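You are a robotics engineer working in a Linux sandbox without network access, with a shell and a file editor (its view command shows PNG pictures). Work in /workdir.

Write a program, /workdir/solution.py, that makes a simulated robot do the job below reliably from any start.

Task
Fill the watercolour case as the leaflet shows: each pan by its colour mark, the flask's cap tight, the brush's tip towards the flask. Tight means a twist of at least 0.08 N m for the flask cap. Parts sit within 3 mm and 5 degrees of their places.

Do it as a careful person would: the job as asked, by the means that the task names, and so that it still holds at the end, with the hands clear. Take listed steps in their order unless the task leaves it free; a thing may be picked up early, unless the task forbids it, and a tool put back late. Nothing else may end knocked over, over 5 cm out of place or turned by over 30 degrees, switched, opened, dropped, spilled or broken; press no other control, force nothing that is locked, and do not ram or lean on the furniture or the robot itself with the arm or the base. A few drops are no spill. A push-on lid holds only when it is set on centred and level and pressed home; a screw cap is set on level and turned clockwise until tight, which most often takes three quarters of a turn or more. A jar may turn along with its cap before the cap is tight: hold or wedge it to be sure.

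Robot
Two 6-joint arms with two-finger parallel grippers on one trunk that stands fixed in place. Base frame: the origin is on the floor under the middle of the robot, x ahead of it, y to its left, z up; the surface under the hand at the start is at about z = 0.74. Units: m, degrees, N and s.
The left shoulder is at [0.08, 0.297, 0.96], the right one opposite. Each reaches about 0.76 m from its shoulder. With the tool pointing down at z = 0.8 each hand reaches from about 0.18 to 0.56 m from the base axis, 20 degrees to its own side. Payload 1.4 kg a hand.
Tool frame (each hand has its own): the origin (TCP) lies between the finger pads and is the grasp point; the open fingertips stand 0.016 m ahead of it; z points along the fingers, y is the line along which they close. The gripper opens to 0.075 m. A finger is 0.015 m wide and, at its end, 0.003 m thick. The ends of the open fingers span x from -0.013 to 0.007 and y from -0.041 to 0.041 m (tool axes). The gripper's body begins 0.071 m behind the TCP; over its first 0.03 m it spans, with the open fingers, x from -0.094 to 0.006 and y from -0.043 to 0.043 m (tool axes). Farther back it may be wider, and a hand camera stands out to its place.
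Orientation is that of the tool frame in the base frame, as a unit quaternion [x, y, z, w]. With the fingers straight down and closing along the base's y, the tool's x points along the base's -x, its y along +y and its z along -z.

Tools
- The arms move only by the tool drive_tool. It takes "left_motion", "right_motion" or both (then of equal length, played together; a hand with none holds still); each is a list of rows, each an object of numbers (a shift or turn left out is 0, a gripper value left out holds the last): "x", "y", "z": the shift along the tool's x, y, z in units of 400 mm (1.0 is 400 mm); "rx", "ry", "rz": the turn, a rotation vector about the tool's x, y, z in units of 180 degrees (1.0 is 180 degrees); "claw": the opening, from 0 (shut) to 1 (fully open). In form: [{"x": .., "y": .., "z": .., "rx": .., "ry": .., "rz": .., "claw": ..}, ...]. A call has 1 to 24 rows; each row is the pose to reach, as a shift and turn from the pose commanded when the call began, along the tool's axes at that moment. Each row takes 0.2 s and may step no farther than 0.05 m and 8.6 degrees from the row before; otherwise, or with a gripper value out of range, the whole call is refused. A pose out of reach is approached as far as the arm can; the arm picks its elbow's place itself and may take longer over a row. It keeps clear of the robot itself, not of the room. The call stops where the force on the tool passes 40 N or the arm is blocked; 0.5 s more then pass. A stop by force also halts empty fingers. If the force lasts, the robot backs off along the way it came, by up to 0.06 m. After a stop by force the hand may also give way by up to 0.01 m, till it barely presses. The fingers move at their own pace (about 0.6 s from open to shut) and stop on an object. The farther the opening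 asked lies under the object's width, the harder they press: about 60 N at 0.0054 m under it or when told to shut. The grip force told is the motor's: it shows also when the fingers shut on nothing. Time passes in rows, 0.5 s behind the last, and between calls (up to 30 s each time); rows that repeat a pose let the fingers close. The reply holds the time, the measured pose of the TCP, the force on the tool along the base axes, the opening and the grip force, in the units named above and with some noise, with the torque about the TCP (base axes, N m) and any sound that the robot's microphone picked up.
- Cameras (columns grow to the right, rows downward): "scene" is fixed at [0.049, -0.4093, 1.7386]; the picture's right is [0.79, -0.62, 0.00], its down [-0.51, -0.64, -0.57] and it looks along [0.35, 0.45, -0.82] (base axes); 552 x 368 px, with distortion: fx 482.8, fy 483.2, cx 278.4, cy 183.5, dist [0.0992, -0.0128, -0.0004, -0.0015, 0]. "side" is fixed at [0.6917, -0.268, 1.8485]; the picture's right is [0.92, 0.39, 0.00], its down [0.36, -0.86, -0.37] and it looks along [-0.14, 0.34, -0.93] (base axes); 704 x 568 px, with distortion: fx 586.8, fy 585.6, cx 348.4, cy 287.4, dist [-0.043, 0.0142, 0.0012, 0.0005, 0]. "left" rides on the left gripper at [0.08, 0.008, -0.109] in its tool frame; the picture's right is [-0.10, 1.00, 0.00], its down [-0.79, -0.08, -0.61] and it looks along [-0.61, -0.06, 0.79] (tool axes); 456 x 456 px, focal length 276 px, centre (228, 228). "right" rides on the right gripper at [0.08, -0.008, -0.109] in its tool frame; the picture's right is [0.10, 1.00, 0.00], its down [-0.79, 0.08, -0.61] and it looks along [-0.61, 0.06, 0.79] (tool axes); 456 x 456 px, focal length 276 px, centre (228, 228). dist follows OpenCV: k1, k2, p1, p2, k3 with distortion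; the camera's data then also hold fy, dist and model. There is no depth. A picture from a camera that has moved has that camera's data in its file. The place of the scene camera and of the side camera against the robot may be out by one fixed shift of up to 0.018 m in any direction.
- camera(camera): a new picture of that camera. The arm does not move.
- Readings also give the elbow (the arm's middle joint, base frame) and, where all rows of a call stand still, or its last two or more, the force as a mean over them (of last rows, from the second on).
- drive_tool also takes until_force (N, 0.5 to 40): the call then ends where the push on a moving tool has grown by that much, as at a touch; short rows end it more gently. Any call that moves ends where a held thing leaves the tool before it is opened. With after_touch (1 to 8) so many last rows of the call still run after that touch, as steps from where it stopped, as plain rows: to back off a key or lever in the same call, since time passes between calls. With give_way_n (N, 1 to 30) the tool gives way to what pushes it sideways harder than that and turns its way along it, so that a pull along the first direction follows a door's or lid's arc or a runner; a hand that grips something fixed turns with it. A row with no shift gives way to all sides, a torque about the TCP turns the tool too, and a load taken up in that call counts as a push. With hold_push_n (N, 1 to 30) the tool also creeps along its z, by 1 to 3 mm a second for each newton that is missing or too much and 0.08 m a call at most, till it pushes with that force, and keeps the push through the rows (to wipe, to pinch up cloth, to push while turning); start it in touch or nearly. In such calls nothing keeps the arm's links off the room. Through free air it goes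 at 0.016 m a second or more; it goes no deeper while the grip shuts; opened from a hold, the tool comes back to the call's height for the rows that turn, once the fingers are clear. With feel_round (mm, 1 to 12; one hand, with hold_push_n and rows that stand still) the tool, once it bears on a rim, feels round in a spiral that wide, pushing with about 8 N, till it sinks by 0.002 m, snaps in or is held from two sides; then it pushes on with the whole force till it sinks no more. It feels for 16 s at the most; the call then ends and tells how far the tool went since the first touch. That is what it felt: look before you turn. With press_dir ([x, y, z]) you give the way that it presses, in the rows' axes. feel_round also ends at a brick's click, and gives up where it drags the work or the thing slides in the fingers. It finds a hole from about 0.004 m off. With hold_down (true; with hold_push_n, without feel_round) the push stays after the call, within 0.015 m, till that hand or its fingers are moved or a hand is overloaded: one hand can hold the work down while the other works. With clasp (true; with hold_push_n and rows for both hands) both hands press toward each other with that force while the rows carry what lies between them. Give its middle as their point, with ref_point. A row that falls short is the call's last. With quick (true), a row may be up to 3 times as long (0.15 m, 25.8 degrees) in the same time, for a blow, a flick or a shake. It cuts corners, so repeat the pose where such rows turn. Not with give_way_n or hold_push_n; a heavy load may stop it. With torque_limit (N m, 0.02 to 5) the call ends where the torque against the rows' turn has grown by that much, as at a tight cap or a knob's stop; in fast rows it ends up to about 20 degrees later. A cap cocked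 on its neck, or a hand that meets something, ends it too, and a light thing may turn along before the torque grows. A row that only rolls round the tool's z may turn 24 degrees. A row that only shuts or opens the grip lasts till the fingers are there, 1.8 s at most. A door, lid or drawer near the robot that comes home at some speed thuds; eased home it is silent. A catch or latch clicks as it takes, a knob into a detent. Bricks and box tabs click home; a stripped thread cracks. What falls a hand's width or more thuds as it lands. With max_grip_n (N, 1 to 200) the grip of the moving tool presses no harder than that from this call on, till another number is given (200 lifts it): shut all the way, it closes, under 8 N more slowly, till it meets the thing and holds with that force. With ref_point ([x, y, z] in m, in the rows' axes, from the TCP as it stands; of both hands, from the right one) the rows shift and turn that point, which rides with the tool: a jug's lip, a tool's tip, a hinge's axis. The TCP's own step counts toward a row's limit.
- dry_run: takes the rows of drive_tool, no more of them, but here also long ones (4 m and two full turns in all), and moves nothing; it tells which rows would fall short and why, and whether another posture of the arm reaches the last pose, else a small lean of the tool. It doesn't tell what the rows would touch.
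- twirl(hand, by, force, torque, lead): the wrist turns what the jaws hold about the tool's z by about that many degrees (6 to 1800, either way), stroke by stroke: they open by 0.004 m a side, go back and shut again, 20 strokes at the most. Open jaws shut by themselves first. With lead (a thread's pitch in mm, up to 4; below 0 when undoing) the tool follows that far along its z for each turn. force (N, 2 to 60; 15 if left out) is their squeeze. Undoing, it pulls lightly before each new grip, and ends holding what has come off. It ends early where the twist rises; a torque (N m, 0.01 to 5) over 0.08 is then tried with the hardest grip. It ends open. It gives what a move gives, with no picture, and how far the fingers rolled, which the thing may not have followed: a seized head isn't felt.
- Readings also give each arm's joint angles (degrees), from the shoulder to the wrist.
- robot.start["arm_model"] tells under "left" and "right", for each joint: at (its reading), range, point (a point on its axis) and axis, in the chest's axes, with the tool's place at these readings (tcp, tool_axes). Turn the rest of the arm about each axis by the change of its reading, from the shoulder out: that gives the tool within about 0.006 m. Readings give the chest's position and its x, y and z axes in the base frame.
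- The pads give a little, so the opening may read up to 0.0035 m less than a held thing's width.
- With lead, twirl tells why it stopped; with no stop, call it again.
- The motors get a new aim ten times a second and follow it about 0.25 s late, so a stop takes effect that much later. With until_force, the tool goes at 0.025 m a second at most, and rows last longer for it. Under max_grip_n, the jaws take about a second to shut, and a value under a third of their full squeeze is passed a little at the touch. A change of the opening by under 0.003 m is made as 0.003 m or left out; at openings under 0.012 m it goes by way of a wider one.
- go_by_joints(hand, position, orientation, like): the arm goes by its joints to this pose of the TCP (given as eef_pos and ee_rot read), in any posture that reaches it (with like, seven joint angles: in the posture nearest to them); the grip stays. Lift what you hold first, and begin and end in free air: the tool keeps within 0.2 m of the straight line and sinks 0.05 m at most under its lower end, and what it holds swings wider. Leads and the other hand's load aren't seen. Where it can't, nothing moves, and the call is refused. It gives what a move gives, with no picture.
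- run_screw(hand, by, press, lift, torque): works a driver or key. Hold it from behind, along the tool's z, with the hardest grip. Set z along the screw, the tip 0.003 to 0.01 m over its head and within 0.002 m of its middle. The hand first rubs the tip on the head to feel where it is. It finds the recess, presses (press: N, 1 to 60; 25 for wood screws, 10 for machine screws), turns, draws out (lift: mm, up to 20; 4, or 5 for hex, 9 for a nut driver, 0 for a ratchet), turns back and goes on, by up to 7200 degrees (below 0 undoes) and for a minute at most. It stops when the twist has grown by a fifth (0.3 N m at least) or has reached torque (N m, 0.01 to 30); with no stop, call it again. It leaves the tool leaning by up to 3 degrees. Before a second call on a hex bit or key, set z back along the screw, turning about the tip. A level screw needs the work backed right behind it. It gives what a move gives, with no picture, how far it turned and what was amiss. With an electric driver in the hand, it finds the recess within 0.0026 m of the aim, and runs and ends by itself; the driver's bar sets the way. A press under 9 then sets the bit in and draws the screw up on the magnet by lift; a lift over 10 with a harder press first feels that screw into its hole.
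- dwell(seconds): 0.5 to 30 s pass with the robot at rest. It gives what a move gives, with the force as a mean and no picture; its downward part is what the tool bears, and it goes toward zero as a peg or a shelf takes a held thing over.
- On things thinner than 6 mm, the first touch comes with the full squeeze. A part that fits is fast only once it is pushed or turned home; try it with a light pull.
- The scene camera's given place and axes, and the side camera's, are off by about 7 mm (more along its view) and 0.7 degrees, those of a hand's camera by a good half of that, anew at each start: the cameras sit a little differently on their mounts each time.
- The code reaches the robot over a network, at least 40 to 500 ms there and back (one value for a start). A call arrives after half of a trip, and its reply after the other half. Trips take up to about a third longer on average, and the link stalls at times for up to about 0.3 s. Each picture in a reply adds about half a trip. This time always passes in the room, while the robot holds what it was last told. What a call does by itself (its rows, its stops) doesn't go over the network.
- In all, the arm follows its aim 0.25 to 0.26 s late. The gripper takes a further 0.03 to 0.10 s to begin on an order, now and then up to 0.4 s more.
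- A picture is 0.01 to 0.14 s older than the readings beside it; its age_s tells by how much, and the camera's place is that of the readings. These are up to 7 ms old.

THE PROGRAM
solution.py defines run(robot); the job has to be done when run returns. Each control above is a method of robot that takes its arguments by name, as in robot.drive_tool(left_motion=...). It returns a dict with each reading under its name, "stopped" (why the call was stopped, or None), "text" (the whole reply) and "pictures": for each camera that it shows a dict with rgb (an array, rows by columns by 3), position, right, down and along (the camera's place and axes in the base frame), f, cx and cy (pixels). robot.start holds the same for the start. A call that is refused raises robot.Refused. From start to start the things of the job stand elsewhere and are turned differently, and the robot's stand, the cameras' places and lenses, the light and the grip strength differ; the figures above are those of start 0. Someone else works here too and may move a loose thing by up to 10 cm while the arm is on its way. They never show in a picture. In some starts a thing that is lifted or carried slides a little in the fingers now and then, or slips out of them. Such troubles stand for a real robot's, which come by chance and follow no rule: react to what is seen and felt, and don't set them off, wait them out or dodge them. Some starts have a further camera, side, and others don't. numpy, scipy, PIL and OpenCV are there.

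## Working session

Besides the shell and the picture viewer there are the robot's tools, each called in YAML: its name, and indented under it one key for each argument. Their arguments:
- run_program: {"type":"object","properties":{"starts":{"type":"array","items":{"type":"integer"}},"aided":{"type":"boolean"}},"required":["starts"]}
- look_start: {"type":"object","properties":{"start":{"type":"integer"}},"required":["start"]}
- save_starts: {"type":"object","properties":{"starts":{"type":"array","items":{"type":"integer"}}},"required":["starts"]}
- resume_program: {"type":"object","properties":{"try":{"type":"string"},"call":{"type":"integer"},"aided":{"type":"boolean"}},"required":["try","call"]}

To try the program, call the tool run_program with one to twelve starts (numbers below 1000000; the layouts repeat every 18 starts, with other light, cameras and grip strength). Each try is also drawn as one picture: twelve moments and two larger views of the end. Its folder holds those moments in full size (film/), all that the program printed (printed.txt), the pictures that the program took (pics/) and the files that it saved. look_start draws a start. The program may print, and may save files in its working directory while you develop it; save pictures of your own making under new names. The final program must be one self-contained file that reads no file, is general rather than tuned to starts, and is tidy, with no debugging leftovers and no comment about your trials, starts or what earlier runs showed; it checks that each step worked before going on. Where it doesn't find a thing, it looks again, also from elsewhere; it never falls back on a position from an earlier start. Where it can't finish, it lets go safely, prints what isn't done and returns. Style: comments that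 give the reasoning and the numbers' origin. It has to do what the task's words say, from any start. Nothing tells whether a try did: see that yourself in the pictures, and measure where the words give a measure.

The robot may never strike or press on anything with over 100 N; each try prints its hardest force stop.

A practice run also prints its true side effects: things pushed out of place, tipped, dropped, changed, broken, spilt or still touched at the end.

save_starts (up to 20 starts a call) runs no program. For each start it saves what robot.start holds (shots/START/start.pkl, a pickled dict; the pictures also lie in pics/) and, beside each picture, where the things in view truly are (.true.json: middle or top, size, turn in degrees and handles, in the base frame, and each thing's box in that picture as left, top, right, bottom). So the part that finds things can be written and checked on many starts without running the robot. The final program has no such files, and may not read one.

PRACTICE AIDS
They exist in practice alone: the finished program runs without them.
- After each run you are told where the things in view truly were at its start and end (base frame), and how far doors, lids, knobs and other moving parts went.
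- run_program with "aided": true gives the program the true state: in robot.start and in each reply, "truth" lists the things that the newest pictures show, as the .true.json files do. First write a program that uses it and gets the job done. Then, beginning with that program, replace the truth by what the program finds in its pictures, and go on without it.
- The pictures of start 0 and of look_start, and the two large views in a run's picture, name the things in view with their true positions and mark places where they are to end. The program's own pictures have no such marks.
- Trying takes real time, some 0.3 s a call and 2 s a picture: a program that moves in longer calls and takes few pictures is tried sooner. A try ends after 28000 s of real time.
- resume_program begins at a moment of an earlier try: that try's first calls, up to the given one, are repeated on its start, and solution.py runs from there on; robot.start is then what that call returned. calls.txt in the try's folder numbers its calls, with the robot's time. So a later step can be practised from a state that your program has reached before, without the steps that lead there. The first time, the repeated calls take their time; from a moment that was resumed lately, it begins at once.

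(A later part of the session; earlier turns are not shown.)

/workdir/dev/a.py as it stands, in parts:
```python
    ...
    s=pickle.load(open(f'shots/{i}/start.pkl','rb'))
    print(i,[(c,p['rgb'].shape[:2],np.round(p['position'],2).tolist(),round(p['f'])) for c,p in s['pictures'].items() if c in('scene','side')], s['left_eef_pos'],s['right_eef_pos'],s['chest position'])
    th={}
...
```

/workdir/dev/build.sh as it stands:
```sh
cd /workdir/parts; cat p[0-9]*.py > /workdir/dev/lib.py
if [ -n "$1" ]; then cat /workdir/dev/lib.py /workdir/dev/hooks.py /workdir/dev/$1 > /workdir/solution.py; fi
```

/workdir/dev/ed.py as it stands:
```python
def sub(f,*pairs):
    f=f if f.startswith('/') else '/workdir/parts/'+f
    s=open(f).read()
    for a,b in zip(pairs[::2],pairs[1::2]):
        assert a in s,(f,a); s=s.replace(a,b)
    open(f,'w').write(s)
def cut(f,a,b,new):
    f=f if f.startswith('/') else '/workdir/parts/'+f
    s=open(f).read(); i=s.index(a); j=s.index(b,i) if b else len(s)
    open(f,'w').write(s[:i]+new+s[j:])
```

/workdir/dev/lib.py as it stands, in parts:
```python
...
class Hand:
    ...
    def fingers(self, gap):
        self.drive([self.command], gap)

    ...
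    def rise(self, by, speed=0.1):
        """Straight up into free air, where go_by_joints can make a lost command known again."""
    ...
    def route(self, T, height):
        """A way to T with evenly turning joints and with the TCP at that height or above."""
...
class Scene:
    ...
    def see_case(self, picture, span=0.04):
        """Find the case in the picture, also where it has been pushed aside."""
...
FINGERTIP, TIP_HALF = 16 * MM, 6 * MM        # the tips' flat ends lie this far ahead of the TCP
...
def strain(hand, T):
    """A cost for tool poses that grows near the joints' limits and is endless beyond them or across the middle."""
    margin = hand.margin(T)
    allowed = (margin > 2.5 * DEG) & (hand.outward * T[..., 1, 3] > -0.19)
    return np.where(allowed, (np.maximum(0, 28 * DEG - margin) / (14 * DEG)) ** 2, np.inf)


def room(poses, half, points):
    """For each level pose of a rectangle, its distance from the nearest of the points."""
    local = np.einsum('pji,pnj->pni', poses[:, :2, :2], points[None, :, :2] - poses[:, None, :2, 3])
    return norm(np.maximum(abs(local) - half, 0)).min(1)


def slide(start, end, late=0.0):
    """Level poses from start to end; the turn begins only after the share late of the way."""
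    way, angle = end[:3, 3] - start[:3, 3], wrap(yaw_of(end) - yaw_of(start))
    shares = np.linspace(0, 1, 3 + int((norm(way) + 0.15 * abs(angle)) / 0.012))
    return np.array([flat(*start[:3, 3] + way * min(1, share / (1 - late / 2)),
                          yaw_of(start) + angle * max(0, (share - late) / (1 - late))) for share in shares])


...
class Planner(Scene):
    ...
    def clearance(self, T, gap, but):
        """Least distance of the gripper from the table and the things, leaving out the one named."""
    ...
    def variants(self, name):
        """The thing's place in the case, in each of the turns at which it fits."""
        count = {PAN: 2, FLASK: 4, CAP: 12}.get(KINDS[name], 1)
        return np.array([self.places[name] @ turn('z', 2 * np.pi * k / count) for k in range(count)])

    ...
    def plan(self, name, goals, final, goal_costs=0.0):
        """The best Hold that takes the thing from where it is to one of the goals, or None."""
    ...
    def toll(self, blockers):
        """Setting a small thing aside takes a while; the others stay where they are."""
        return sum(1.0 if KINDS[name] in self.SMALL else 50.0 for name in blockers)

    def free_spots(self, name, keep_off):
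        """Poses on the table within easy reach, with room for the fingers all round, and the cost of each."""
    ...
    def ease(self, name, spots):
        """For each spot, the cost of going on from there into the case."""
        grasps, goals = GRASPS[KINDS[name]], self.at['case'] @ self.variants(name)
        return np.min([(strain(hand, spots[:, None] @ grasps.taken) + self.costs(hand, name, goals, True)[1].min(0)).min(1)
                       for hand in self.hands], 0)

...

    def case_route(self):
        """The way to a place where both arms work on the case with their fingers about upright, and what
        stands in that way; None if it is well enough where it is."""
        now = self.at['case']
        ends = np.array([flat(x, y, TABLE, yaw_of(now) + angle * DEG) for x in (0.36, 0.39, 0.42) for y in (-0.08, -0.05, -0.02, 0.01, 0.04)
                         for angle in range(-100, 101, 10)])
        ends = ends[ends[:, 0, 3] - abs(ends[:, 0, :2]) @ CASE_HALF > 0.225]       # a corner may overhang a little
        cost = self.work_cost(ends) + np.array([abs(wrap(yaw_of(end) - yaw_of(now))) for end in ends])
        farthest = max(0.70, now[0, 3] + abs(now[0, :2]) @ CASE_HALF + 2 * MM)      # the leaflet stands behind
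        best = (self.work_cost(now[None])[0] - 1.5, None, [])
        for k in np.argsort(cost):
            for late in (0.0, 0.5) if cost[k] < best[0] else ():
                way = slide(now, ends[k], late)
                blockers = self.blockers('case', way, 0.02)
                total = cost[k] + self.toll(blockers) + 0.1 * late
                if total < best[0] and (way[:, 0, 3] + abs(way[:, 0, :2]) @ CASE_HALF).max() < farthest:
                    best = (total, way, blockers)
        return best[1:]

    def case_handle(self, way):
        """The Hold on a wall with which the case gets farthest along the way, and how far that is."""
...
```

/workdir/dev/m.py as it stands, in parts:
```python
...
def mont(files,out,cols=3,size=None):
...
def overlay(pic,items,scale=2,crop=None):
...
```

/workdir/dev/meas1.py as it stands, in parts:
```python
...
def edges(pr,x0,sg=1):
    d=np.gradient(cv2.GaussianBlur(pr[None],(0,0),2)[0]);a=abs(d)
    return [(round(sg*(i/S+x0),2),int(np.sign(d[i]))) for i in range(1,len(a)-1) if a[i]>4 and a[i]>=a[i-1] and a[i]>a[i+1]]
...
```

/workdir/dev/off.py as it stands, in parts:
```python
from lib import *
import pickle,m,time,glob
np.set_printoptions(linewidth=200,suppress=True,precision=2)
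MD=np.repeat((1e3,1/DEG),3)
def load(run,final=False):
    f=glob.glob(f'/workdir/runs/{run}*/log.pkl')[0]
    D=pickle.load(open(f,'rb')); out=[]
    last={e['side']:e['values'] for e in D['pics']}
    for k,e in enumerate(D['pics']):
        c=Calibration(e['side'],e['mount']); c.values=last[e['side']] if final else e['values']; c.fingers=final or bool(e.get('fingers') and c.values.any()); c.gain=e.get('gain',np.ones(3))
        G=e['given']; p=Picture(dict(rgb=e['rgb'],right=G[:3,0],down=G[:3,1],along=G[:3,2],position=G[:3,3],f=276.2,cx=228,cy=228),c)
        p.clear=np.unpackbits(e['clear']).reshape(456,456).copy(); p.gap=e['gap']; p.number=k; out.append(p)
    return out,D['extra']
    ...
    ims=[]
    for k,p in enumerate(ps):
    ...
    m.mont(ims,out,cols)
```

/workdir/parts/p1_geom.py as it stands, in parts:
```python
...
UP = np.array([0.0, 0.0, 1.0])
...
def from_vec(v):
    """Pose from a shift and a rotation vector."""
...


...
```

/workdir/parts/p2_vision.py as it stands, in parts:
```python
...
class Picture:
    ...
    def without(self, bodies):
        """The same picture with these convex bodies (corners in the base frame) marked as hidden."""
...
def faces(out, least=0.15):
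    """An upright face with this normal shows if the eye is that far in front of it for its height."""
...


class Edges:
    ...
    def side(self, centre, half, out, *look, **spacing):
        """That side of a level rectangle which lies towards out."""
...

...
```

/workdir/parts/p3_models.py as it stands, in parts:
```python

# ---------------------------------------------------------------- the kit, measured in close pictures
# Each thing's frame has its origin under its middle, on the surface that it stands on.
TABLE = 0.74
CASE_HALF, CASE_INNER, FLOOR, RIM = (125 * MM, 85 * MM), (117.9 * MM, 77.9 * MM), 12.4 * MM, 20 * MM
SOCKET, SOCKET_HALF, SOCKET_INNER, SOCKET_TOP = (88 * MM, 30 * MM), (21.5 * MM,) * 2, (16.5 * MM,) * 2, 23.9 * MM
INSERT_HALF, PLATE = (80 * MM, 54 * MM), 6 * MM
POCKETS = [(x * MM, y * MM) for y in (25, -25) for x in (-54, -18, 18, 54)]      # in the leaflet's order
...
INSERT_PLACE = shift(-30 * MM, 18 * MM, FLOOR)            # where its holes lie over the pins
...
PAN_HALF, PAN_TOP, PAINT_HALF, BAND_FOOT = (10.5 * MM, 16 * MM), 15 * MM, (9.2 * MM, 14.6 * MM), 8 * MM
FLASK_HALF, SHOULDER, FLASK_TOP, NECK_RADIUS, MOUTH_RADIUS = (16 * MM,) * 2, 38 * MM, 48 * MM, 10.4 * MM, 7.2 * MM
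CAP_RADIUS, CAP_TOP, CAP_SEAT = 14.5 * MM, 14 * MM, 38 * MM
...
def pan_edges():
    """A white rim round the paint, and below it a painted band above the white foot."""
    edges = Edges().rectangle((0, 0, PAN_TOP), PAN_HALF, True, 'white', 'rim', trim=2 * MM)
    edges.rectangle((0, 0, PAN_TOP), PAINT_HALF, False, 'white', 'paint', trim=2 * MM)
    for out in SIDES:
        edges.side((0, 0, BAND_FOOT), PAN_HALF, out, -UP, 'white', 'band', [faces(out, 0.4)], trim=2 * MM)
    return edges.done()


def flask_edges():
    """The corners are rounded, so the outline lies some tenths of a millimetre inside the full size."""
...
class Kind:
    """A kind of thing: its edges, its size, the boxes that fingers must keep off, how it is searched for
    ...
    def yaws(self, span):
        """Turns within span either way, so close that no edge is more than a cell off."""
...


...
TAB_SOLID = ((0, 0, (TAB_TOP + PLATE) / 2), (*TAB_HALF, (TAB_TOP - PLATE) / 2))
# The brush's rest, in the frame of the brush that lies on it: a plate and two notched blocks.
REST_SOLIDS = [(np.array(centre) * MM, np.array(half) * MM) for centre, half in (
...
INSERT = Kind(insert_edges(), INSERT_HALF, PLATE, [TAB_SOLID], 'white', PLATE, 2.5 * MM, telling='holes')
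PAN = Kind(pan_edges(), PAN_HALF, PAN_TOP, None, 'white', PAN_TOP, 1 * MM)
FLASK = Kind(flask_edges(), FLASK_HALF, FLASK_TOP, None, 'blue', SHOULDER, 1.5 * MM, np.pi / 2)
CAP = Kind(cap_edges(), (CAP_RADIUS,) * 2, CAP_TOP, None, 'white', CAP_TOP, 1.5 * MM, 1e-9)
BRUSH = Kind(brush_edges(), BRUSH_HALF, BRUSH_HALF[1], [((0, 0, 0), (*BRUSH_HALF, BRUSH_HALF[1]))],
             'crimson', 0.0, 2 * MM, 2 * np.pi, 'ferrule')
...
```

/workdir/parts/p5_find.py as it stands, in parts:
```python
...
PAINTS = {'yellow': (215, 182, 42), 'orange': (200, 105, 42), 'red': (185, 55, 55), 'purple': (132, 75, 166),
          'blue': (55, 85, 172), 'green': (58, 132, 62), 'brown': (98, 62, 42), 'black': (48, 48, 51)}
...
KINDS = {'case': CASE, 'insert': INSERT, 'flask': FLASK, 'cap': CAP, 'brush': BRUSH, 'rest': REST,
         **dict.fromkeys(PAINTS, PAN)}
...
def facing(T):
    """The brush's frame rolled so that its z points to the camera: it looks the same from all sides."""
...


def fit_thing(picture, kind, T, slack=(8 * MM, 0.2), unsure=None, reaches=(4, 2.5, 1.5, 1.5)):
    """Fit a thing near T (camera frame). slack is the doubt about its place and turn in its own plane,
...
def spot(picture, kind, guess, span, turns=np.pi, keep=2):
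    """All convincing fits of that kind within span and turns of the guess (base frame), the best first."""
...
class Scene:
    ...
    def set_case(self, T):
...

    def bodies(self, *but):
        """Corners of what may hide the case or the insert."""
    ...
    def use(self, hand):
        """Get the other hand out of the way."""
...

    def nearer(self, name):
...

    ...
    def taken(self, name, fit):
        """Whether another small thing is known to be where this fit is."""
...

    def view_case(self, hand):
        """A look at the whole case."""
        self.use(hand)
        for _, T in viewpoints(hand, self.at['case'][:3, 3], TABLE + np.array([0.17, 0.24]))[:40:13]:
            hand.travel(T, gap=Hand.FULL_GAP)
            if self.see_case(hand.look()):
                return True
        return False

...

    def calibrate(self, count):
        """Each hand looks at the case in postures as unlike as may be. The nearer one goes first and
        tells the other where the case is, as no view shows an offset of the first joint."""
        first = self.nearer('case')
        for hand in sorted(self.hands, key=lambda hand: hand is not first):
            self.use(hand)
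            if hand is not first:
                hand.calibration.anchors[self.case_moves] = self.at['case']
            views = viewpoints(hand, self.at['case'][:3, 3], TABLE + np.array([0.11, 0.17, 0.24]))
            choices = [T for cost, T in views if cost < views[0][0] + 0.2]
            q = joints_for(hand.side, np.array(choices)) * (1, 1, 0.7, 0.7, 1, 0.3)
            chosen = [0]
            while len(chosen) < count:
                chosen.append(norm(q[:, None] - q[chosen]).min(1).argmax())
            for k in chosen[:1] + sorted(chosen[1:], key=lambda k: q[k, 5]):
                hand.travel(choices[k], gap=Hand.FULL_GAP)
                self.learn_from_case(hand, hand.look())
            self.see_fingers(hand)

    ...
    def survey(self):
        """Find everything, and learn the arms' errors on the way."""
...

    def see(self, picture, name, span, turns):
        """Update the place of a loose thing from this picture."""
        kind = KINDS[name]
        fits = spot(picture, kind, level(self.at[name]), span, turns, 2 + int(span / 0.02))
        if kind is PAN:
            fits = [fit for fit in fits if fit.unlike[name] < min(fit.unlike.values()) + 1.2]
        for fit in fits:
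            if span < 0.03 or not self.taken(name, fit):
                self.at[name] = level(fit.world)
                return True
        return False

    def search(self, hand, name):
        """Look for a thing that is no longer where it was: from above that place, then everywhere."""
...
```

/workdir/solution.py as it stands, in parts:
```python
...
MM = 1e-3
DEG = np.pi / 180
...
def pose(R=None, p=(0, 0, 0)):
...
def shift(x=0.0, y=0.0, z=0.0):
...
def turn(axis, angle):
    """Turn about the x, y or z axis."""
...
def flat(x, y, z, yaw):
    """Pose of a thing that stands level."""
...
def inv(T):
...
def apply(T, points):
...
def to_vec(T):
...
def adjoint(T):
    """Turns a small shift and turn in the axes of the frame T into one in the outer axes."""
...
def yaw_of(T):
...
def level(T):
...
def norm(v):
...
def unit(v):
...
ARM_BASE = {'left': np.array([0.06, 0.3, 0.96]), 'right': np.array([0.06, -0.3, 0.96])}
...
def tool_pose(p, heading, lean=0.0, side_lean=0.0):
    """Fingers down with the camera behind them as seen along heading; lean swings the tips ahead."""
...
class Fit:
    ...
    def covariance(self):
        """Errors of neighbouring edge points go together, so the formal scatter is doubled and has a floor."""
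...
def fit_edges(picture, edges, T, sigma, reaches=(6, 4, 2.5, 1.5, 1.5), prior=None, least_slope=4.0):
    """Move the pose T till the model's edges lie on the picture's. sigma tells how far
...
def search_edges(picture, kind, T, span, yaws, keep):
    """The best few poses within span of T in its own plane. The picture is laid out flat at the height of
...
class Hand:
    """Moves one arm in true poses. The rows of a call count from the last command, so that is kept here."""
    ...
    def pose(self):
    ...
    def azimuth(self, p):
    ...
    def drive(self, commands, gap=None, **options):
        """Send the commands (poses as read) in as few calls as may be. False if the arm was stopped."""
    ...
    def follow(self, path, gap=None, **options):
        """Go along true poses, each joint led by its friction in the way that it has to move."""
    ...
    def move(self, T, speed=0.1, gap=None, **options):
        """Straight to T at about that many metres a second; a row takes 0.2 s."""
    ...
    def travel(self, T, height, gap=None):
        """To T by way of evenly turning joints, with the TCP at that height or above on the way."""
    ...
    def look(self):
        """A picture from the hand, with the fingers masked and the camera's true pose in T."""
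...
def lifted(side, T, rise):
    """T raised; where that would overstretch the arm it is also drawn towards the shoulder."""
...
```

```bash
cd /workdir/dev && python - <<'EOF'
from ed import *
sub('p3_models.py',"FLASK = Kind(flask_edges(), FLASK_HALF, FLASK_TOP, None,","FLASK = Kind(flask_edges(), FLASK_HALF, FLASK_TOP, FLASK_SOLIDS,",
"# The brush's rest, in","""FLASK_SOLIDS = [((0, 0, SHOULDER / 2), (*FLASK_HALF, SHOULDER / 2)), ((0, 0, FLASK_TOP / 2), (9 * MM, 9 * MM, FLASK_TOP / 2))]
# The brush's rest, in""")
sub('p5_find.py','''    def see(self, picture, name, span, turns):''','''    def see_base(self, picture, place, hidden=()):
        """Bring the case's pose up to date from a close picture, by whichever of case and insert tells
        better where that place in it is. They have 0.5 mm of play between them."""
        found = []
        for name in ('case', 'insert') if 'insert' in self.placed else ('case',):
            view = picture.without(self.bodies(*(['insert'] if name == 'insert' else [])) + list(hidden))
            guesses = search_edges(view, KINDS[name], inv(picture.T) @ self.at[name], 0.02, KINDS[name].yaws(4 * DEG), 1)
            for T in [inv(picture.T) @ self.at[name]] + guesses:
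                fit = fit_thing(view, KINDS[name], T, reaches=(8, 5, 2.5, 1.5, 1.5))
                if fit.share > 0.7 and fit.count >= 25:
                    offset = inv(INSERT_PLACE) if name == 'insert' else np.eye(4)
                    J = adjoint(inv(offset @ place))[:2]
                    on_insert = abs(place[:2, 3] - INSERT_PLACE[:2, 3]).max() < 0.06
                    doubt = np.sqrt(np.trace(J @ fit.covariance() @ J.T)) + 0.5 * MM * ((name == 'insert') != on_insert)
                    found.append((doubt / fit.share ** 2, level(fit.world @ offset)))
        doubt, T = min(found, key=lambda entry: entry[0], default=(np.inf, None))
        if doubt < 3 * MM:
            self.set_case(T)
        return doubt < 3 * MM

    def see(self, picture, name, span, turns):''')
EOF
cat > ../parts/p7_job.py <<'EOF'


# ---------------------------------------------------------------- handling

class Handler(Planner):
    """Taking, carrying and setting down loose things, and dragging the big ones."""

    HOVER = 0.045          # from this far above a grasp the thing shows whole, ahead of the fingertips

    def settle(self, hand, T, tolerance=1.5 * MM, tries=3):
        """Friction leaves the tool a little off; what is missing is added to the command."""
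        for _ in range(tries):
            miss = T[:3, 3] - hand.pose[:3, 3]
            if norm(miss) < tolerance or norm(miss) > 0.012:
                break
            hand.drive([shift(*0.8 * miss) @ hand.command] * 2)
        return norm(T[:3, 3] - hand.pose[:3, 3])

    def close_on(self, hold):
        """From above the thing, go down and shut the fingers. True if they hold its width."""
        hand, T = hold.hand, self.at[hold.name] @ hold.taken
        if hand.move(hand.lifted(T, 0.022), T, speed=0.05):
            self.settle(hand, T)
            hand.fingers(0)
            if self.holds(hold):
                return True
        self.let_go(hold)
        return False

    @staticmethod
    def holds(hold):
        """The pads give, so that the opening reads up to 3.5 mm under the width."""
        return -4 * MM < hold.hand.gap - hold.width < 2.5 * MM

    def let_go(self, hold):
        hold.hand.fingers(hold.opening)
        hold.hand.rise(self.HOVER, 0.05)

    def pick(self, name, choose):
        """Take the thing in the way that choose() gives, after a last look at it; None if there is no way."""
        for _ in range(6):
            hold = choose() if name in self.at else None
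            if hold is None:
                return None
            hand, before = hold.hand, self.at[name]
            wide = [gap for gap in hold.width + np.array([22, 16, 11]) * MM
                    if self.clearance(before @ hold.taken, gap, name) > 3 * MM]
            self.use(hand)
            hand.travel(hand.lifted(before @ hold.taken, self.HOVER), gap=(*wide, hold.opening)[0])
            picture = hand.look()
            if not (self.see(picture, name, 0.02, 12 * DEG) or self.see(picture, name, 0.13, np.pi) or self.search(hand, name)):
                return None
            change = inv(before) @ self.at[name]
            if norm(change[:2, 3]) > 0.02 or abs(yaw_of(change)) > 12 * DEG or norm(hand.pose[:2, 3] - before[:2, 3]) > 0.08:
                continue
            if self.close_on(hold):
                hand.rise(0.025, 0.05)
                self.at[name] = hold.pose
                if self.holds(hold) and self.see_held(hold, hand.look()):
                    return hold
                self.set_down(hold, before)
        return None

    def see_held(self, hold, picture):
        """Measure how the thing sits in the fingers. It can slide and swing between them, but hardly sideways."""
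        across = abs(hold.grasp[:3, 1])
        sigma = np.r_[(3 - 2.5 * across) * MM, (0.7 + 3 * across) * DEG]
        T = inv(hold.hand.calibration.mount) @ inv(hold.grasp)
        T, unroll = (facing(T), inv(facing(T)) @ T) if hold.kind is BRUSH else (T, np.eye(4))
        slides = [shift(*hold.grasp[:3, :3] @ (x, 0, z)) for x, z in np.array([(0, 0), (4, 0), (-4, 0), (0, 4), (0, -4)]) * MM]
        fits = [fit_edges(picture, hold.kind.edges, T @ slid, sigma, (5, 3, 1.5, 1.5), T) for slid in slides]
        fit = max(fits, key=lambda fit: fit.count)
        if fit.share > 0.5 and fit.count >= 15:
            hold.grasp = inv(hold.hand.calibration.mount @ fit.T @ unroll)
            return fit
        return None

    def carry(self, hold, goal):
        """To the goal, just high enough to clear what lies under the way: should it slip, it won't fall far."""
        hand, T = hold.hand, goal @ hold.grasp
        way = np.array([level(step @ inv(hold.grasp)) for step in [hand.pose] + hand.route(T, 0)])
        tops = [at[2, 3] + max(centre[2] + half[2] for centre, half in KINDS[name].solids) for name, at in self.at.items()
                if name != hold.name and room(way, hold.kind.half, apply(at, KINDS[name].footprint)).min() < 0.03]
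        hand.travel(T, max(tops + [TABLE + PAN_TOP]) + 0.016 + T[2, 3] - goal[2, 3])
        self.at[hold.name] = hold.pose
        return self.holds(hold)

    def set_down(self, hold, spot):
        """Put the thing on the table, pressing a little so that it surely stands."""
        hand, T = hold.hand, spot @ hold.grasp
        hand.move(hand.lifted(T, 0.01), shift(z=-2 * MM) @ T, speed=0.04)
        self.at[hold.name] = flat(*hold.pose[:2, 3], spot[2, 3], yaw_of(hold.pose))
        self.let_go(hold)

    def set_aside(self, name, keep_off=(), for_grasp=False):
        """Move the thing to a free spot, one from which it goes well into the case if for_grasp."""
        def choose():
            spots, costs = self.free_spots(name, list(keep_off))
            costs = costs + np.minimum(self.ease(name, spots), np.inf if for_grasp else 4) * (1.0 if for_grasp else 0.3)
            best = np.argsort(costs)[:150]
            return self.plan(name, spots[best], False, costs[best]) if len(best) else None

        if KINDS[name] is INSERT and (hold := choose()):
            self.make_room(name, hold.goal[None])
        hold = self.pick(name, choose)
        if hold and self.carry(hold, shift(z=0.02) @ hold.goal):
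            self.set_down(hold, hold.goal)
            return True
        return False

    def make_room(self, name, poses):
        """Set aside the small things that this one would meet in those poses."""
        swept = [apply(T, KINDS[name].footprint) for T in (*poses[:-1:4], poses[-1])]
        return all([self.set_aside(other, swept) for other in self.blockers(name, poses, 0.02) if KINDS[other] in self.SMALL])

    def bring_case(self):
        """Drag the empty or part-filled case to where both arms reach into it. True if it was moved."""
        moved = False
        for _ in range(8):
            way, blockers = self.case_route()
            if way is None:
                break
            if blockers:
                self.make_room('case', way)
                if self.blockers('case', way, 0.012):
                    continue
            hold, way = self.case_handle(way)
            if hold is None:
                break
            hand = hold.hand
            if not self.view_case(hand) or norm(to_vec(inv(way[0]) @ self.at['case']) * (1, 1, 0, 0, 0, 0.15)) > 0.025:
                continue
            hand.travel(hand.lifted(self.at['case'] @ hold.taken, self.HOVER), gap=hold.opening)
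            if self.see_base(hand.look(), shift(*hold.taken[:3, 3])) and self.close_on(hold):
                grip = inv(self.at['case']) @ hand.pose
                hand.follow([flat(*T[:2, 3], self.at['case'][2, 3], yaw_of(T)) @ grip for T in way[1:]])
                self.set_case(hand.pose @ inv(grip))
                self.case_moves, moved = self.case_moves + 1, True
                self.let_go(hold)
            self.view_case(hand)
        return moved

    def pull_insert(self):
        """Hook the shut fingers into a pocket and draw the insert along the table, towards the arm."""
        hand = self.nearer('insert')
        for _ in range(3):
            now = self.at['insert']
            inward = np.arctan2(*(ARM_BASE[hand.side][:2] - now[:2, 3])[::-1])
            length = max(0.06, norm(ARM_BASE[hand.side][:2] - now[:2, 3]) - 0.5)
            ways = [(abs(angle) / 40, slide(now, shift(*apply(turn('z', inward + angle * DEG), (length / np.cos(angle * DEG), 0, 0))) @ now))
                    for angle in range(-40, 41, 10)]
            way = min(ways, key=lambda way: way[0] + self.toll(self.blockers('insert', way[1], 0.02)))[1]
            self.make_room('insert', way)
            pull = way[-1, :3, 3] - now[:3, 3]
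            options = []
            for pocket, swing, lean in itertools.product(POCKETS, range(-90, 91, 30), range(0, 46, 5)):
                tips = apply(now, (*pocket, 2.5 * MM))
                T = shift(*tips) @ turn('z', hand.azimuth(tips)) @ turn('y', -lean * DEG) @ tool_pose((0, 0, 0), swing * DEG)
                T = shift(z=TIP_HALF * np.sin(lean * DEG)) @ T @ shift(z=-FINGERTIP)
                arm = tips - now[:3, 3]          # pulled ahead of its middle, the insert trails without turning
                cost = strain(hand, T) + strain(hand, shift(*pull) @ T) + (lean / 30) ** 2 + 4 * (1 - unit(arm) @ unit(pull))
                options.append((cost, T))
            T = next((T for cost, T in sorted(options, key=lambda option: option[0])
                      if np.isfinite(cost) and self.clearance(T, 0.0, None) > 1.5 * MM), None)
            if T is None:
                return False
            self.use(hand)
            hand.travel(hand.lifted(T, self.HOVER), gap=0)
            if not (self.see(hand.look(), 'insert', 0.025, 12 * DEG)):
                if not self.search(hand, 'insert'):
                    return False
                continue
            T = self.at['insert'] @ inv(now) @ T
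            hand.move(hand.lifted(T, 0.02), T, speed=0.05)
            self.settle(hand, T)
            hand.move(shift(*pull) @ T, speed=0.05)
            hand.rise(self.HOVER, 0.05)
            self.at['insert'] = shift(*pull) @ self.at['insert']
            return self.search(hand, 'insert')
        return False
EOF
cat > hooks.py <<'EOF'


# ======== dev hooks
import pickle, time, sys, json, glob, types
np.set_printoptions(linewidth=200, suppress=True, precision=1)
MD = np.repeat((1e3, 1 / DEG), 3)
PICS = []; STATES = {}; CALLS = [0]; DEPTH = [0]; LAST = {}
class Counted:
    def __init__(self, robot): self.r = robot; self.Refused = robot.Refused; self.start = robot.start
    def __getattr__(self, name):
        f = getattr(self.r, name)
        def g(**k):
            r = f(**k); CALLS[0] += 1
            if r.get('truth'): LAST['truth'] = r['truth']
            if r.get('t'): LAST['t'] = r['t']
            if r.get('stopped'): say('STOPPED', name, r['stopped'])
            if name in ('twirl',): say(r['text'].split('left_eef')[0], r['text'].split('chest axes')[-1][60:])
            return r
        return g
def say(*a): print(f"{CALLS[0]:4d} " + ' ' * DEPTH[0] + ' '.join(str(x) for x in a))
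def fp(T): return f'({T[0,3]*1e3:.1f},{T[1,3]*1e3:.1f},{T[2,3]*1e3-740:.1f},{yaw_of(T)/DEG:.1f})'
def fmt(x):
    if isinstance(x, Hold): return f'<{x.name} {x.hand.side} w{x.width*1e3:.0f} lean{np.degrees(np.arccos(np.clip(-x.taken[2,2],-1,1))):.0f} c{x.cost:.1f} gap{x.hand.gap*1e3:.1f}>'
    if isinstance(x, Hand): return x.side
    if isinstance(x, Picture): return f'p{x.number}'
    if isinstance(x, Fit): return f'fit{x.count}/{x.share:.2f}'
    if isinstance(x, np.ndarray): return fp(x) if x.shape == (4, 4) else (f'way{len(x)}{fp(x[-1])}' if x.ndim == 3 else str(x))
    if isinstance(x, (float, np.floating)): return f'{x*1e3:.1f}m'
    if isinstance(x, (list, tuple)): return '[' + ','.join(fmt(y) for y in x[:6] if not (isinstance(y, np.ndarray) and y.ndim == 2 and y.shape != (4, 4))) + ']'
    if callable(x): return ''
    return str(x)
def trace(cls, name, enter=False, after=None):
    f = getattr(cls, name)
    def g(self, *a, **k):
        if enter: say('>', name, *map(fmt, a)); DEPTH[0] += 1
        old = a[0].grasp if name == 'see_held' else None
        try: r = f(self, *a, **k)
        finally:
            if enter: DEPTH[0] -= 1
        extra = to_vec(a[0].grasp @ inv(old)) * MD if old is not None else (after(self, a, r) if after else '')
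        say('<' if enter else '', name, *([] if enter else map(fmt, a)), '=', fmt(r), extra)
        return r
    setattr(cls, name, g)
_look = Hand.look
def _logged_look(self):
    p = _look(self)
    PICS.append(p); p.number = len(PICS) - 1; p.gap = self.gap; p.values = self.calibration.values; p.fingers = bool(self.calibration.fingers)
    p.at = dict(LAST['job'].at) if 'job' in LAST else None; p.placed = set(LAST['job'].placed) if 'job' in LAST else None; p.truth = LAST.pop('truth', None); p.mask = p.clear.copy()
    return p
Hand.look = _logged_look
def checkpoint(job, tag):
    rs = [h.robot for h in job.hands]
    for h in job.hands: h.robot = None; h.reply = {k: v for k, v in h.reply.items() if k not in ('pictures', 'truth')}
    STATES[CALLS[0]] = pickle.dumps(dict(job=plain(job), calls=CALLS[0]))
    for h, r in zip(job.hands, rs): h.robot = r
    say('CHECKPOINT', tag)
def plain(o):
    if isinstance(o, (Scene, Hand, Calibration, Fit)): return ('OBJ', type(o).__name__, {k: plain(v) for k, v in o.__dict__.items() if k != 'robot'})
    if isinstance(o, list): return [plain(x) for x in o]
    if isinstance(o, tuple): return tuple(plain(x) for x in o)
    return o
def unplain(o):
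    if isinstance(o, tuple) and len(o) == 3 and isinstance(o[0], str) and o[0] == 'OBJ':
        x = object.__new__(globals()['Job' if o[1] in ('Handler', 'Job') and 'Job' in globals() else o[1]]); x.__dict__.update({k: unplain(v) for k, v in o[2].items()}); return x
    if isinstance(o, list): return [unplain(x) for x in o]
    if isinstance(o, tuple): return tuple(unplain(x) for x in o)
    return o
def restore(robot, run, call):
    D = pickle.loads(pickle.load(open(glob.glob(f'/workdir/runs/{run}*/states.pkl')[0], 'rb'))[call])
    job = unplain(D['job']); CALLS[0] = call
    for h in job.hands: h.robot = robot
    job.robot = robot; LAST['job'] = job
    return job
def dump(extra=None):
    pickle.dump(STATES, open('states.pkl', 'wb'))
    pickle.dump(dict(extra=extra, pics=[dict(rgb=p.raw, given=p.given, q=p.q, side=p.calibration.side, gap=p.gap, clear=np.packbits(p.mask), at=p.at, placed=p.placed, truth=p.truth,
        values=p.values, gain=p.calibration.gain, fingers=p.fingers, mount=p.calibration.given_mount) for p in PICS]), open('log.pkl', 'wb'))
def cal(job):
    for h in job.hands:
        c = h.calibration
        say(h.side, bool(c.fingers), len(c.views), 'off', c.values[:6] / DEG, 'mount', c.values[6:12] * MD, round(c.values[12] * 1e3, 1), 'rms', (c.misses * MD).std(0) if hasattr(c, 'misses') else None)
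def true_of(name):
    t = PICS[-1].truth
    if not t: return ''
    t = t['things'] if isinstance(t, dict) else t
    at = LAST['job'].at.get(name)
    t = [x for x in t if x['name'].endswith('pan' if name in PAINTS else name)]
    if not t or at is None: return ''
    x = min(t, key=lambda x: norm(np.array(x['centre'][:2]) - at[:2, 3]))
    return f"true({x['centre'][0]*1e3:.0f},{x['centre'][1]*1e3:.0f},{x['foot_top_z'][0]*1e3-740:.0f},{x['yaw']:.0f},t{x['tilt']})"
for n in ('pick', 'set_aside', 'bring_case', 'pull_insert', 'search'): trace(Handler, n, True)
for n in ('see_held', 'close_on', 'case_route', 'carry'): trace(Handler, n)
trace(Handler, 'settle', after=lambda s, a, r: (a[0].pose[:3, 3] - a[1][:3, 3]) * 1e3)
trace(Handler, 'see', after=lambda s, a, r: fp(s.at[a[1]]) + true_of(a[1]))
trace(Handler, 'see_base', after=lambda s, a, r: fp(s.at['case']) + true_of('case'))
trace(Handler, 'view_case', after=lambda s, a, r: fp(s.at['case']) + true_of('case'))
trace(Handler, 'calibrate', after=lambda s, a, r: cal(s))
trace(Handler, 'survey', after=lambda s, a, r: {k: fp(T) for k, T in s.at.items()})
EOF
cat > x3.py <<'EOF'
def run(robot):
    robot = Counted(robot)
    try:
        job = LAST['job'] = Handler(robot)
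        job.survey(); checkpoint(job, 'survey')
        job.bring_case(); checkpoint(job, 'case')
        job.calibrate(4); checkpoint(job, 'cal')
        if not job.plan('insert', job.at['case'] @ job.variants('insert'), True):
            job.pull_insert(); checkpoint(job, 'pulled')
        say(fmt(job.plan('insert', job.at['case'] @ job.variants('insert'), True)), time.process_time())
    finally: dump()
EOF
sed -i "s/c.fingers=final or bool(e.get('fingers') and c.values.any())/c.fingers=final or e.get('fingers')/; s/p.number=k;/p.number=k; p.at=e.get('at'); p.placed=e.get('placed'); p.truth=e.get('truth');/" off.py
sh build.sh x3.py; python -c "import ast;ast.parse(open('/workdir/solution.py').read())"
```

```text
(no output)
```

run_program:
  starts: [0]
  aided: true

```text
start 0: the program ran to its end; ended at 259 s after 134 calls; force stops 0; side effects: none; picture: runs/016_start0/film.png
truly, at the start (base frame, m): watercolour case middle [0.559, 0.084, 0.752], turned -81.0 degrees; pan insert middle [0.685, 0.38, 0.751], turned -135.0 degrees; paint pan middle [0.43, -0.175, 0.747], turned -92.0 degrees; paint pan middle [0.343, 0.266, 0.747], turned -132.0 degrees; paint pan middle [0.479, 0.376, 0.747], turned 111.0 degrees; paint pan middle [0.485, -0.216, 0.747], turned 139.0 degrees; paint pan middle [0.38, 0.209, 0.747], turned 167.0 degrees; paint pan middle [0.415, -0.031, 0.747], turned 119.0 degrees; paint pan middle [0.399, -0.229, 0.747], turned 82.0 degrees; paint pan middle [0.449, 0.323, 0.747], turned 117.0 degrees; water flask middle [0.551, -0.118, 0.764], turned 71.0 degrees; wash brush middle [0.641, -0.135, 0.757], turned -53.0 degrees; flask cap middle [0.622, -0.259, 0.747], turned 102.0 degrees
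truly, at the end (base frame, m): watercolour case middle [0.419, 0.024, 0.752], turned -50.0 degrees; pan insert middle [0.562, 0.306, 0.751], turned -134.0 degrees; paint pan middle [0.43, -0.175, 0.747], turned -92.0 degrees; paint pan middle [0.343, 0.266, 0.747], turned -132.0 degrees; paint pan middle [0.479, 0.376, 0.747], turned 111.0 degrees; paint pan middle [0.485, -0.216, 0.747], turned 139.0 degrees; paint pan middle [0.38, 0.209, 0.747], turned 167.0 degrees; paint pan middle [0.306, -0.115, 0.747], turned -60.0 degrees; paint pan middle [0.399, -0.229, 0.747], turned 82.0 degrees; paint pan middle [0.449, 0.323, 0.747], turned 117.0 degrees; water flask middle [0.551, -0.118, 0.764], turned 71.0 degrees; wash brush middle [0.641, -0.135, 0.757], turned -53.0 degrees; flask cap middle [0.622, -0.259, 0.747], turned 102.0 degrees; leaflet middle [0.853, 0.01, 0.873], turned -97.0 degrees
73.1,384.0,-1.0,-135.5)', 'flask': '(546.7,-115.6,1.2,-18.9)', 'cap': '(614.7,-258.0,0.0,-0.8)', 'brush': '(638.4,-133.3,14.5,-52.5)', 'rest': '(638.4,-133.3,14.5,-52.5)', 'brown': '(394.2,-230.7,-2.0,82.2)', 'blue': '(366.9,211.3,-0.9,-13.4)', 'yellow': '(425.0,-176.4,-1.5,88.2)', 'black': '(435.6,324.8,0.5,-63.0)', 'purple': '(479.5,-217.0,-0.9,-40.4)', 'green': '(410.4,-30.3,0.4,-60.0)', 'red': '(465.1,377.7,0.9,-69.3)', 'orange': '(326.7,268.2,0.9,48.5)'}
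  72 CHECKPOINT survey
  72 > bring_case
  72   case_route = [way24(390.0,10.0,0.0,-50.5),[green]] 
  72  > set_aside green []
  72   > pick green 
  77     see p32 green 20.0m 209.4m = True (401.4,-32.8,-0.3,-60.8)true(415,-31,0,119,t0)
  78     settle left (401.4,-32.8,21.2,0.0) = 1.0m [0.7 0.7 0.1]
  79     close_on <green left w21 lean0 c0.5 gap20.0> = True 
  81     see_held <green left w21 lean0 c0.5 gap20.0> p33 = fit18/0.64 [-0.  -0.6  1.4 -2.8 -0.1  0.1]
  81   < pick = <green left w21 lean0 c0.5 gap20.0> 
  84    carry <green left w21 lean0 c0.5 gap20.0> (290.0,-120.0,20.0,120.0) = True 
  87  < set_aside = True 
  90   view_case left = True (548.3,85.3,0.0,-81.1)true(559,84,0,-81,t0)
  92   see_base p35 (-25.0,-81.5,-710.1,0.0) = True (545.7,82.7,-1.8,-81.4)true(559,84,0,-81,t0)
  93   settle left (461.4,95.2,28.1,0.0) = 1.1m [-0.1  1.  -0.5]
  94   close_on <case left w7 lean0 c-7.4 gap6.7> = True 
 100   view_case left = True (406.6,23.2,0.0,-49.8)true(419,24,0,-50,t0)
 100   case_route = [None,[]] 
 100 < bring_case = True 
 100 CHECKPOINT case
 121 left True 10 off [ 0.1  0.5 -0.1  3.6  1.2  2.9] mount [ 4.2  4.6 -7.2 -0.1 -0.3 -0.2] -0.8 rms [0.8 1.1 0.7 0.1 0.1 0.1]
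 121 right True 10 off [ 0.8  0.1  0.5  0.2 -1.1  1.4] mount [-0.3  4.2  0.5 -0.6  0.3 -0.1] 0.3 rms [1.1 0.5 1.8 0.1 0.1 0.2]
 121  calibrate 4 = None None
 121 CHECKPOINT cal
 121 > pull_insert
 125   see p47 insert 25.0m 209.4m = False (673.1,384.0,-1.0,-135.5)true(617,341,0,-136,t0)
 125  > search left insert
 127    see p48 insert 160.0m 3141.6m = True (606.0,346.9,0.5,-135.7)true(617,341,0,-136,t0)
 127  < search = True 
 129   see p49 insert 25.0m 209.4m = True (603.5,341.8,-2.6,-136.2)true(617,341,0,-136,t0)
 130   settle left (547.3,322.5,15.9,66.4) = 1.1m [0.  1.1 0.4]
 132  > search left insert
 134    see p50 insert 160.0m 3141.6m = True (549.2,309.5,-1.7,-133.9)true(562,306,0,-134,t0)
 134  < search = True 
 134 < pull_insert = True 
 134 CHECKPOINT pulled
 134 <insert left w8 lean5 c0.1 gap74.8> 23.476985396
```

```bash
cd /workdir/dev && python -c "
from off import *
ps,_=load('016')
p=ps[33]; T=inv(p.T)@p.at['green']
a=m.overlay(p,[(PAN.edges,T,(0,0,255))],4,(160,150,300,290))
b=m.overlay(p,[],4,(160,150,300,290))
c=m.overlay(ps[35],[],1.3,(0,0,430,430))
m.mont([a,b,c],'/tmp/v.png',3)"
```

```text
(no output)
```

View /tmp/v.png

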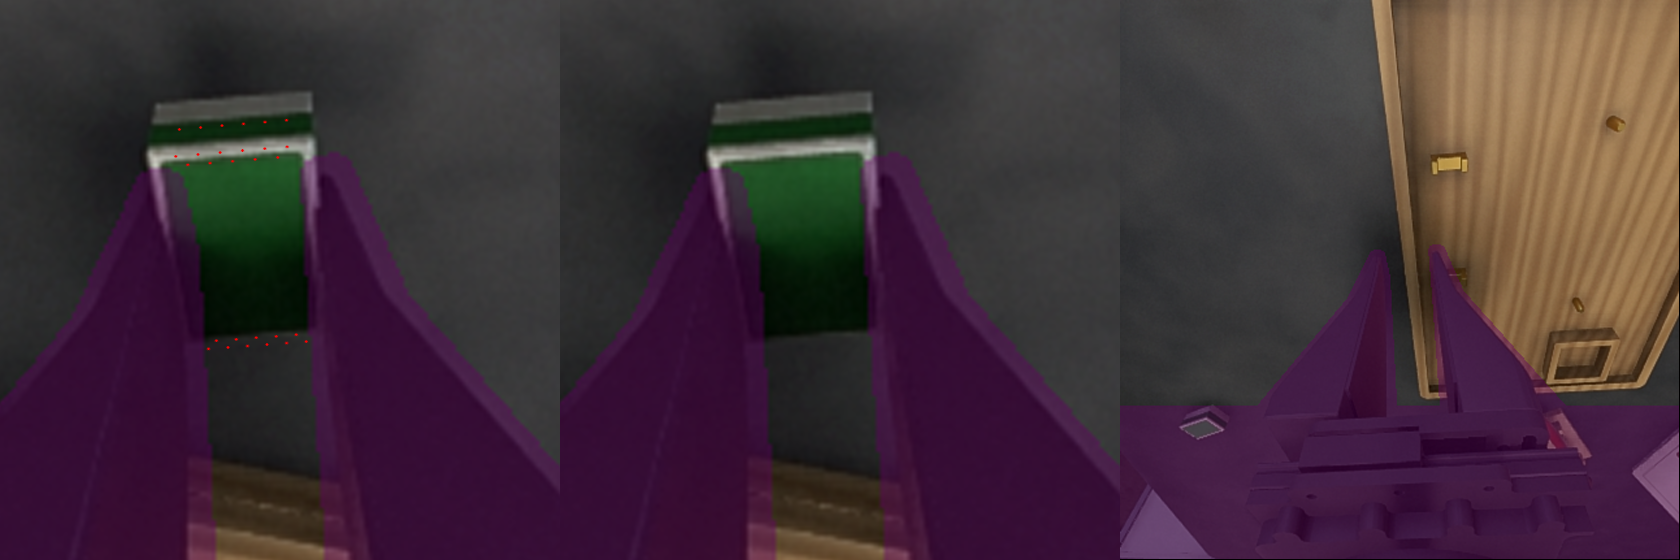

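```bash
cd /workdir/dev && python - <<'EOF'
from ed import *
sub('p7_job.py','''            if self.holds(hold):
                return True
        self.let_go(hold)
''','''            if self.holds(hold):
                # The pads square the thing up and centre it; in their own plane it stays as it stood.
                off = to_vec(inv(T) @ hand.pose) * (1, 0, 1, 0, 1, 0)
                hold.grasp = hold.grasp @ from_vec(off)
                return True
        self.let_go(hold)
''',
"sigma = np.r_[(3 - 2.5 * across) * MM, (0.7 + 3 * across) * DEG]","sigma = np.r_[(2 - 1.6 * across) * (1, 1, 0.6) * MM, (0.5 + 2 * across) * DEG]",
'''                self.at[name] = hold.pose
                if self.holds(hold) and self.see_held(hold, hand.look()):
''','''                if self.holds(hold) and self.see_held(hold, hand.look()):
''',
'''            hold.grasp = inv(hold.hand.calibration.mount @ fit.T @ unroll)
''','''            hold.grasp = inv(hold.hand.calibration.mount @ fit.T @ unroll)
            self.at[hold.name] = hold.pose
''',"fit.share > 0.5 and fit.count >= 15","fit.share > 0.4 and fit.count >= 12")
sub('p3_models.py','''[faces(out, 0.4)], trim=2 * MM)
''','''[faces(out, 0.4)], trim=2 * MM)
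        edges.side((0, 0, 1.2 * MM), PAN_HALF, out, UP, 'white', 'foot', [faces(out, 0.4)], trim=2 * MM)
''')
EOF
cat > ../parts/p8_steps.py <<'EOF'


# ---------------------------------------------------------------- the job

class Job(Handler):
    # How far above its place each kind first meets the case: pins, pocket, socket, neck and cradles.
    ENTRY = {INSERT: 11.6 * MM, PAN: PLATE, FLASK: SOCKET_TOP - FLOOR, CAP: FLASK_TOP - CAP_SEAT, BRUSH: 6 * MM}

    def aim(self, hold, place, height):
        """Bring the held thing that far above its place, by pictures that show both."""
        hand = hold.hand
        for _ in range(4):
            picture = hand.look()
            self.see_held(hold, picture)
            self.at[hold.name] = hold.pose
            if not self.see_base(picture, place):
                hand.rise(0.06)
                if not self.see_case(hand.look()):
                    return False
            T = shift(z=height) @ self.at['case'] @ place @ hold.grasp
            off = norm(to_vec(inv(T) @ hand.pose) * np.repeat((1, 0.1), 3))
            if off < 7 * MM:
                return True
            if not np.isfinite(strain(hand, T)):
                return False
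            if off > 0.02:
                self.carry(hold, T @ inv(hold.grasp))
            else:
                hand.move(T, speed=0.05)
        return False

    def above(self, hold, goal):
        """How far the held thing is above the goal."""
        return hold.pose[2, 3] - goal[2, 3]

    def lower(self, hold, goal):
        """Straight down into the place."""
        hand, T = hold.hand, goal @ hold.grasp
        over = shift(z=self.ENTRY[hold.kind] + 3 * MM) @ T
        hand.move(over, speed=0.04)
        self.settle(hand, over, 1 * MM)
        hand.move(shift(z=-3 * MM) @ T, speed=0.03)
        return self.above(hold, goal) < 2.5 * MM

    def put_in(self, hold):
        hand, place = hold.hand, inv(self.at['case']) @ hold.goal
        height = self.ENTRY[hold.kind] + 16 * MM
        if not self.carry(hold, shift(z=height) @ hold.goal):
            return False
        for _ in range(5):
            if not self.aim(hold, place, height):
                return False
            if self.lower(hold, self.at['case'] @ place):
                self.let_go(hold)
                self.placed.add(hold.name)
                self.set_case(self.at['case'])
                return True
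            hand.move(shift(z=height) @ self.at['case'] @ place @ hold.grasp, speed=0.05)
        return False

    def install(self, name):
        hold = self.pick(name, lambda: self.plan(name, self.at['case'] @ self.variants(name), True))
        return bool(hold) and self.put_in(hold)
EOF
cat >> hooks.py <<'EOF'
for n in ('install', 'put_in'): trace(Job, n, True)
trace(Job, 'aim')
trace(Job, 'lower', after=lambda s, a, r: to_vec(inv(a[1]) @ a[0].pose) * MD)
EOF
cat > x4.py <<'EOF'
def run(robot):
    robot = Counted(robot)
    try:
        job = restore(robot, '016', 134)
        for name in ['insert', 'yellow', 'orange']:
            if not job.install(name): break
            job.hands[0 if name != 'yellow' else 1].look()
            checkpoint(job, name)
    finally: dump()
EOF
sh build.sh x4.py
```

```text
(no output)
```

resume_program:
  try: "runs/016_start0"
  call: 134
  aided: true

```text
start 0: the program ran to its end; ended at 367 s after 73 calls; force stops 0; side effects: none; picture: runs/017_start0/film.png
truly, at the start (base frame, m): watercolour case middle [0.559, 0.084, 0.752], turned -81.0 degrees; pan insert middle [0.685, 0.38, 0.751], turned -135.0 degrees; paint pan middle [0.43, -0.175, 0.747], turned -92.0 degrees; paint pan middle [0.343, 0.266, 0.747], turned -132.0 degrees; paint pan middle [0.479, 0.376, 0.747], turned 111.0 degrees; paint pan middle [0.485, -0.216, 0.747], turned 139.0 degrees; paint pan middle [0.38, 0.209, 0.747], turned 167.0 degrees; paint pan middle [0.415, -0.031, 0.747], turned 119.0 degrees; paint pan middle [0.399, -0.229, 0.747], turned 82.0 degrees; paint pan middle [0.449, 0.323, 0.747], turned 117.0 degrees; water flask middle [0.551, -0.118, 0.764], turned 71.0 degrees; wash brush middle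 [0.641, -0.135, 0.757], turned -53.0 degrees; flask cap middle [0.622, -0.259, 0.747], turned 102.0 degrees
truly, at the end (base frame, m): watercolour case middle [0.419, 0.024, 0.752], turned -50.0 degrees; pan insert middle [0.413, 0.059, 0.763], turned -50.0 degrees; paint pan middle [0.397, 0.116, 0.759], turned -50.0 degrees; paint pan middle [0.421, 0.089, 0.759], turned -50.0 degrees; paint pan middle [0.479, 0.376, 0.747], turned 111.0 degrees; paint pan middle [0.485, -0.216, 0.747], turned 139.0 degrees; paint pan middle [0.38, 0.209, 0.747], turned 167.0 degrees; paint pan middle [0.306, -0.115, 0.747], turned -60.0 degrees; paint pan middle [0.399, -0.229, 0.747], turned 82.0 degrees; paint pan middle [0.449, 0.323, 0.747], turned 117.0 degrees; water flask middle [0.551, -0.118, 0.764], turned 71.0 degrees; wash brush middle [0.641, -0.135, 0.757], turned -53.0 degrees; flask cap middle [0.622, -0.259, 0.747], turned 102.0 degrees; brush rest middle [0.636, -0.128, 0.748], turned -53.0 degrees; leaflet middle [0.853, 0.01, 0.873], turned -97.0 degrees
386.6,115.4,45.9,43.7) 1.0m = 0.9m [-0.7 -0.1 -0.5]
 172    lower <yellow right w21 lean15 c0.5 gap20.0> (390.3,118.8,13.3,130.7) = False [ 0.1  0.8  4.1 -0.   0.1  0. ]
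 174    see_held <yellow right w21 lean15 c0.5 gap20.0> p9 = fit30/0.91 [-0.   0.1  0.1 -0.2 -0.   0.1]
 174    see_base p9 (-84.0,43.0,-727.6,180.0) = True (412.3,27.3,1.1,-49.3)true(419,24,0,-50,t0)
 174    aim <yellow right w21 lean15 c0.5 gap20.0> (-84.0,43.0,-727.6,180.0) 22.0m = True 
 177    settle right (386.3,115.6,46.2,43.8) 1.0m = 0.6m [-0.  -0.4  0.4]
 178    lower <yellow right w21 lean15 c0.5 gap20.0> (390.1,119.1,13.5,130.7) = False [ 0.3  0.5  3.5 -0.2  0.  -0.1]
 180    see_held <yellow right w21 lean15 c0.5 gap20.0> p10 = fit30/0.91 [-0.   0.2  0.3  0.1  0.1  0.1]
 180    see_base p10 (-84.0,43.0,-727.6,180.0) = True (412.0,27.3,1.3,-49.3)true(419,24,0,-50,t0)
 180    aim <yellow right w21 lean15 c0.5 gap20.0> (-84.0,43.0,-727.6,180.0) 22.0m = True 
 184    settle right (385.9,115.4,46.6,43.4) 1.0m = 1.4m [0.9 1.  0.5]
 185    lower <yellow right w21 lean15 c0.5 gap20.0> (389.9,119.0,13.7,130.7) = True [ 0.9 -2.1  0.  -0.4  0.   0. ]
 187  < put_in = True 
 187 < install = True 
 188 CHECKPOINT yellow
 188 > install orange
 188  > pick orange 
 193    see p12 orange 20.0m 209.4m = True (328.4,266.4,-1.3,48.4)true(343,266,0,-132,t0)
 194    settle left (328.4,266.4,20.2,0.0) = 1.2m [-0.9 -0.1 -0.7]
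 195    close_on <orange left w21 lean0 c0.0 gap20.0> = True 
 197    see_held <orange left w21 lean0 c0.0 gap20.0> p13 = fit26/0.76 [0.  1.1 2.3 3.2 0.1 0.1]
 197  < pick = <orange left w21 lean0 c0.0 gap20.0> 
 197  > put_in <orange left w21 lean0 c0.0 gap20.0>
 198    carry <orange left w21 lean0 c0.0 gap20.0> (413.3,91.7,35.7,130.7) = True 
 199    see_held <orange left w21 lean0 c0.0 gap20.0> p14 = fit23/0.68 [ 0.  -0.  -0.3  0.3 -0.1 -0.1]
 199    see_base p14 (-48.0,43.0,-727.6,180.0) = True (403.7,23.9,-2.0,-49.9)true(419,24,0,-50,t0)
 201    see_held <orange left w21 lean0 c0.0 gap20.0> p15 = fit29/0.85 [ 0.   0.2  0.7 -0.3 -0.1 -0.1]
 201    see_base p15 (-48.0,43.0,-727.6,180.0) = True (403.7,23.2,-1.1,-49.9)true(419,24,0,-50,t0)
 201    aim <orange left w21 lean0 c0.0 gap20.0> (-48.0,43.0,-727.6,180.0) 22.0m = True 
 203    settle left (405.0,87.0,43.3,36.8) 1.0m = 0.8m [ 0.8 -0.1  0.1]
 204    lower <orange left w21 lean0 c0.0 gap20.0> (405.7,87.6,11.3,130.1) = True [-0.1 -1.4 -1.2 -0.4  0.2 -0. ]
 206  < put_in = True 
 206 < install = True 
 207 CHECKPOINT orange
```

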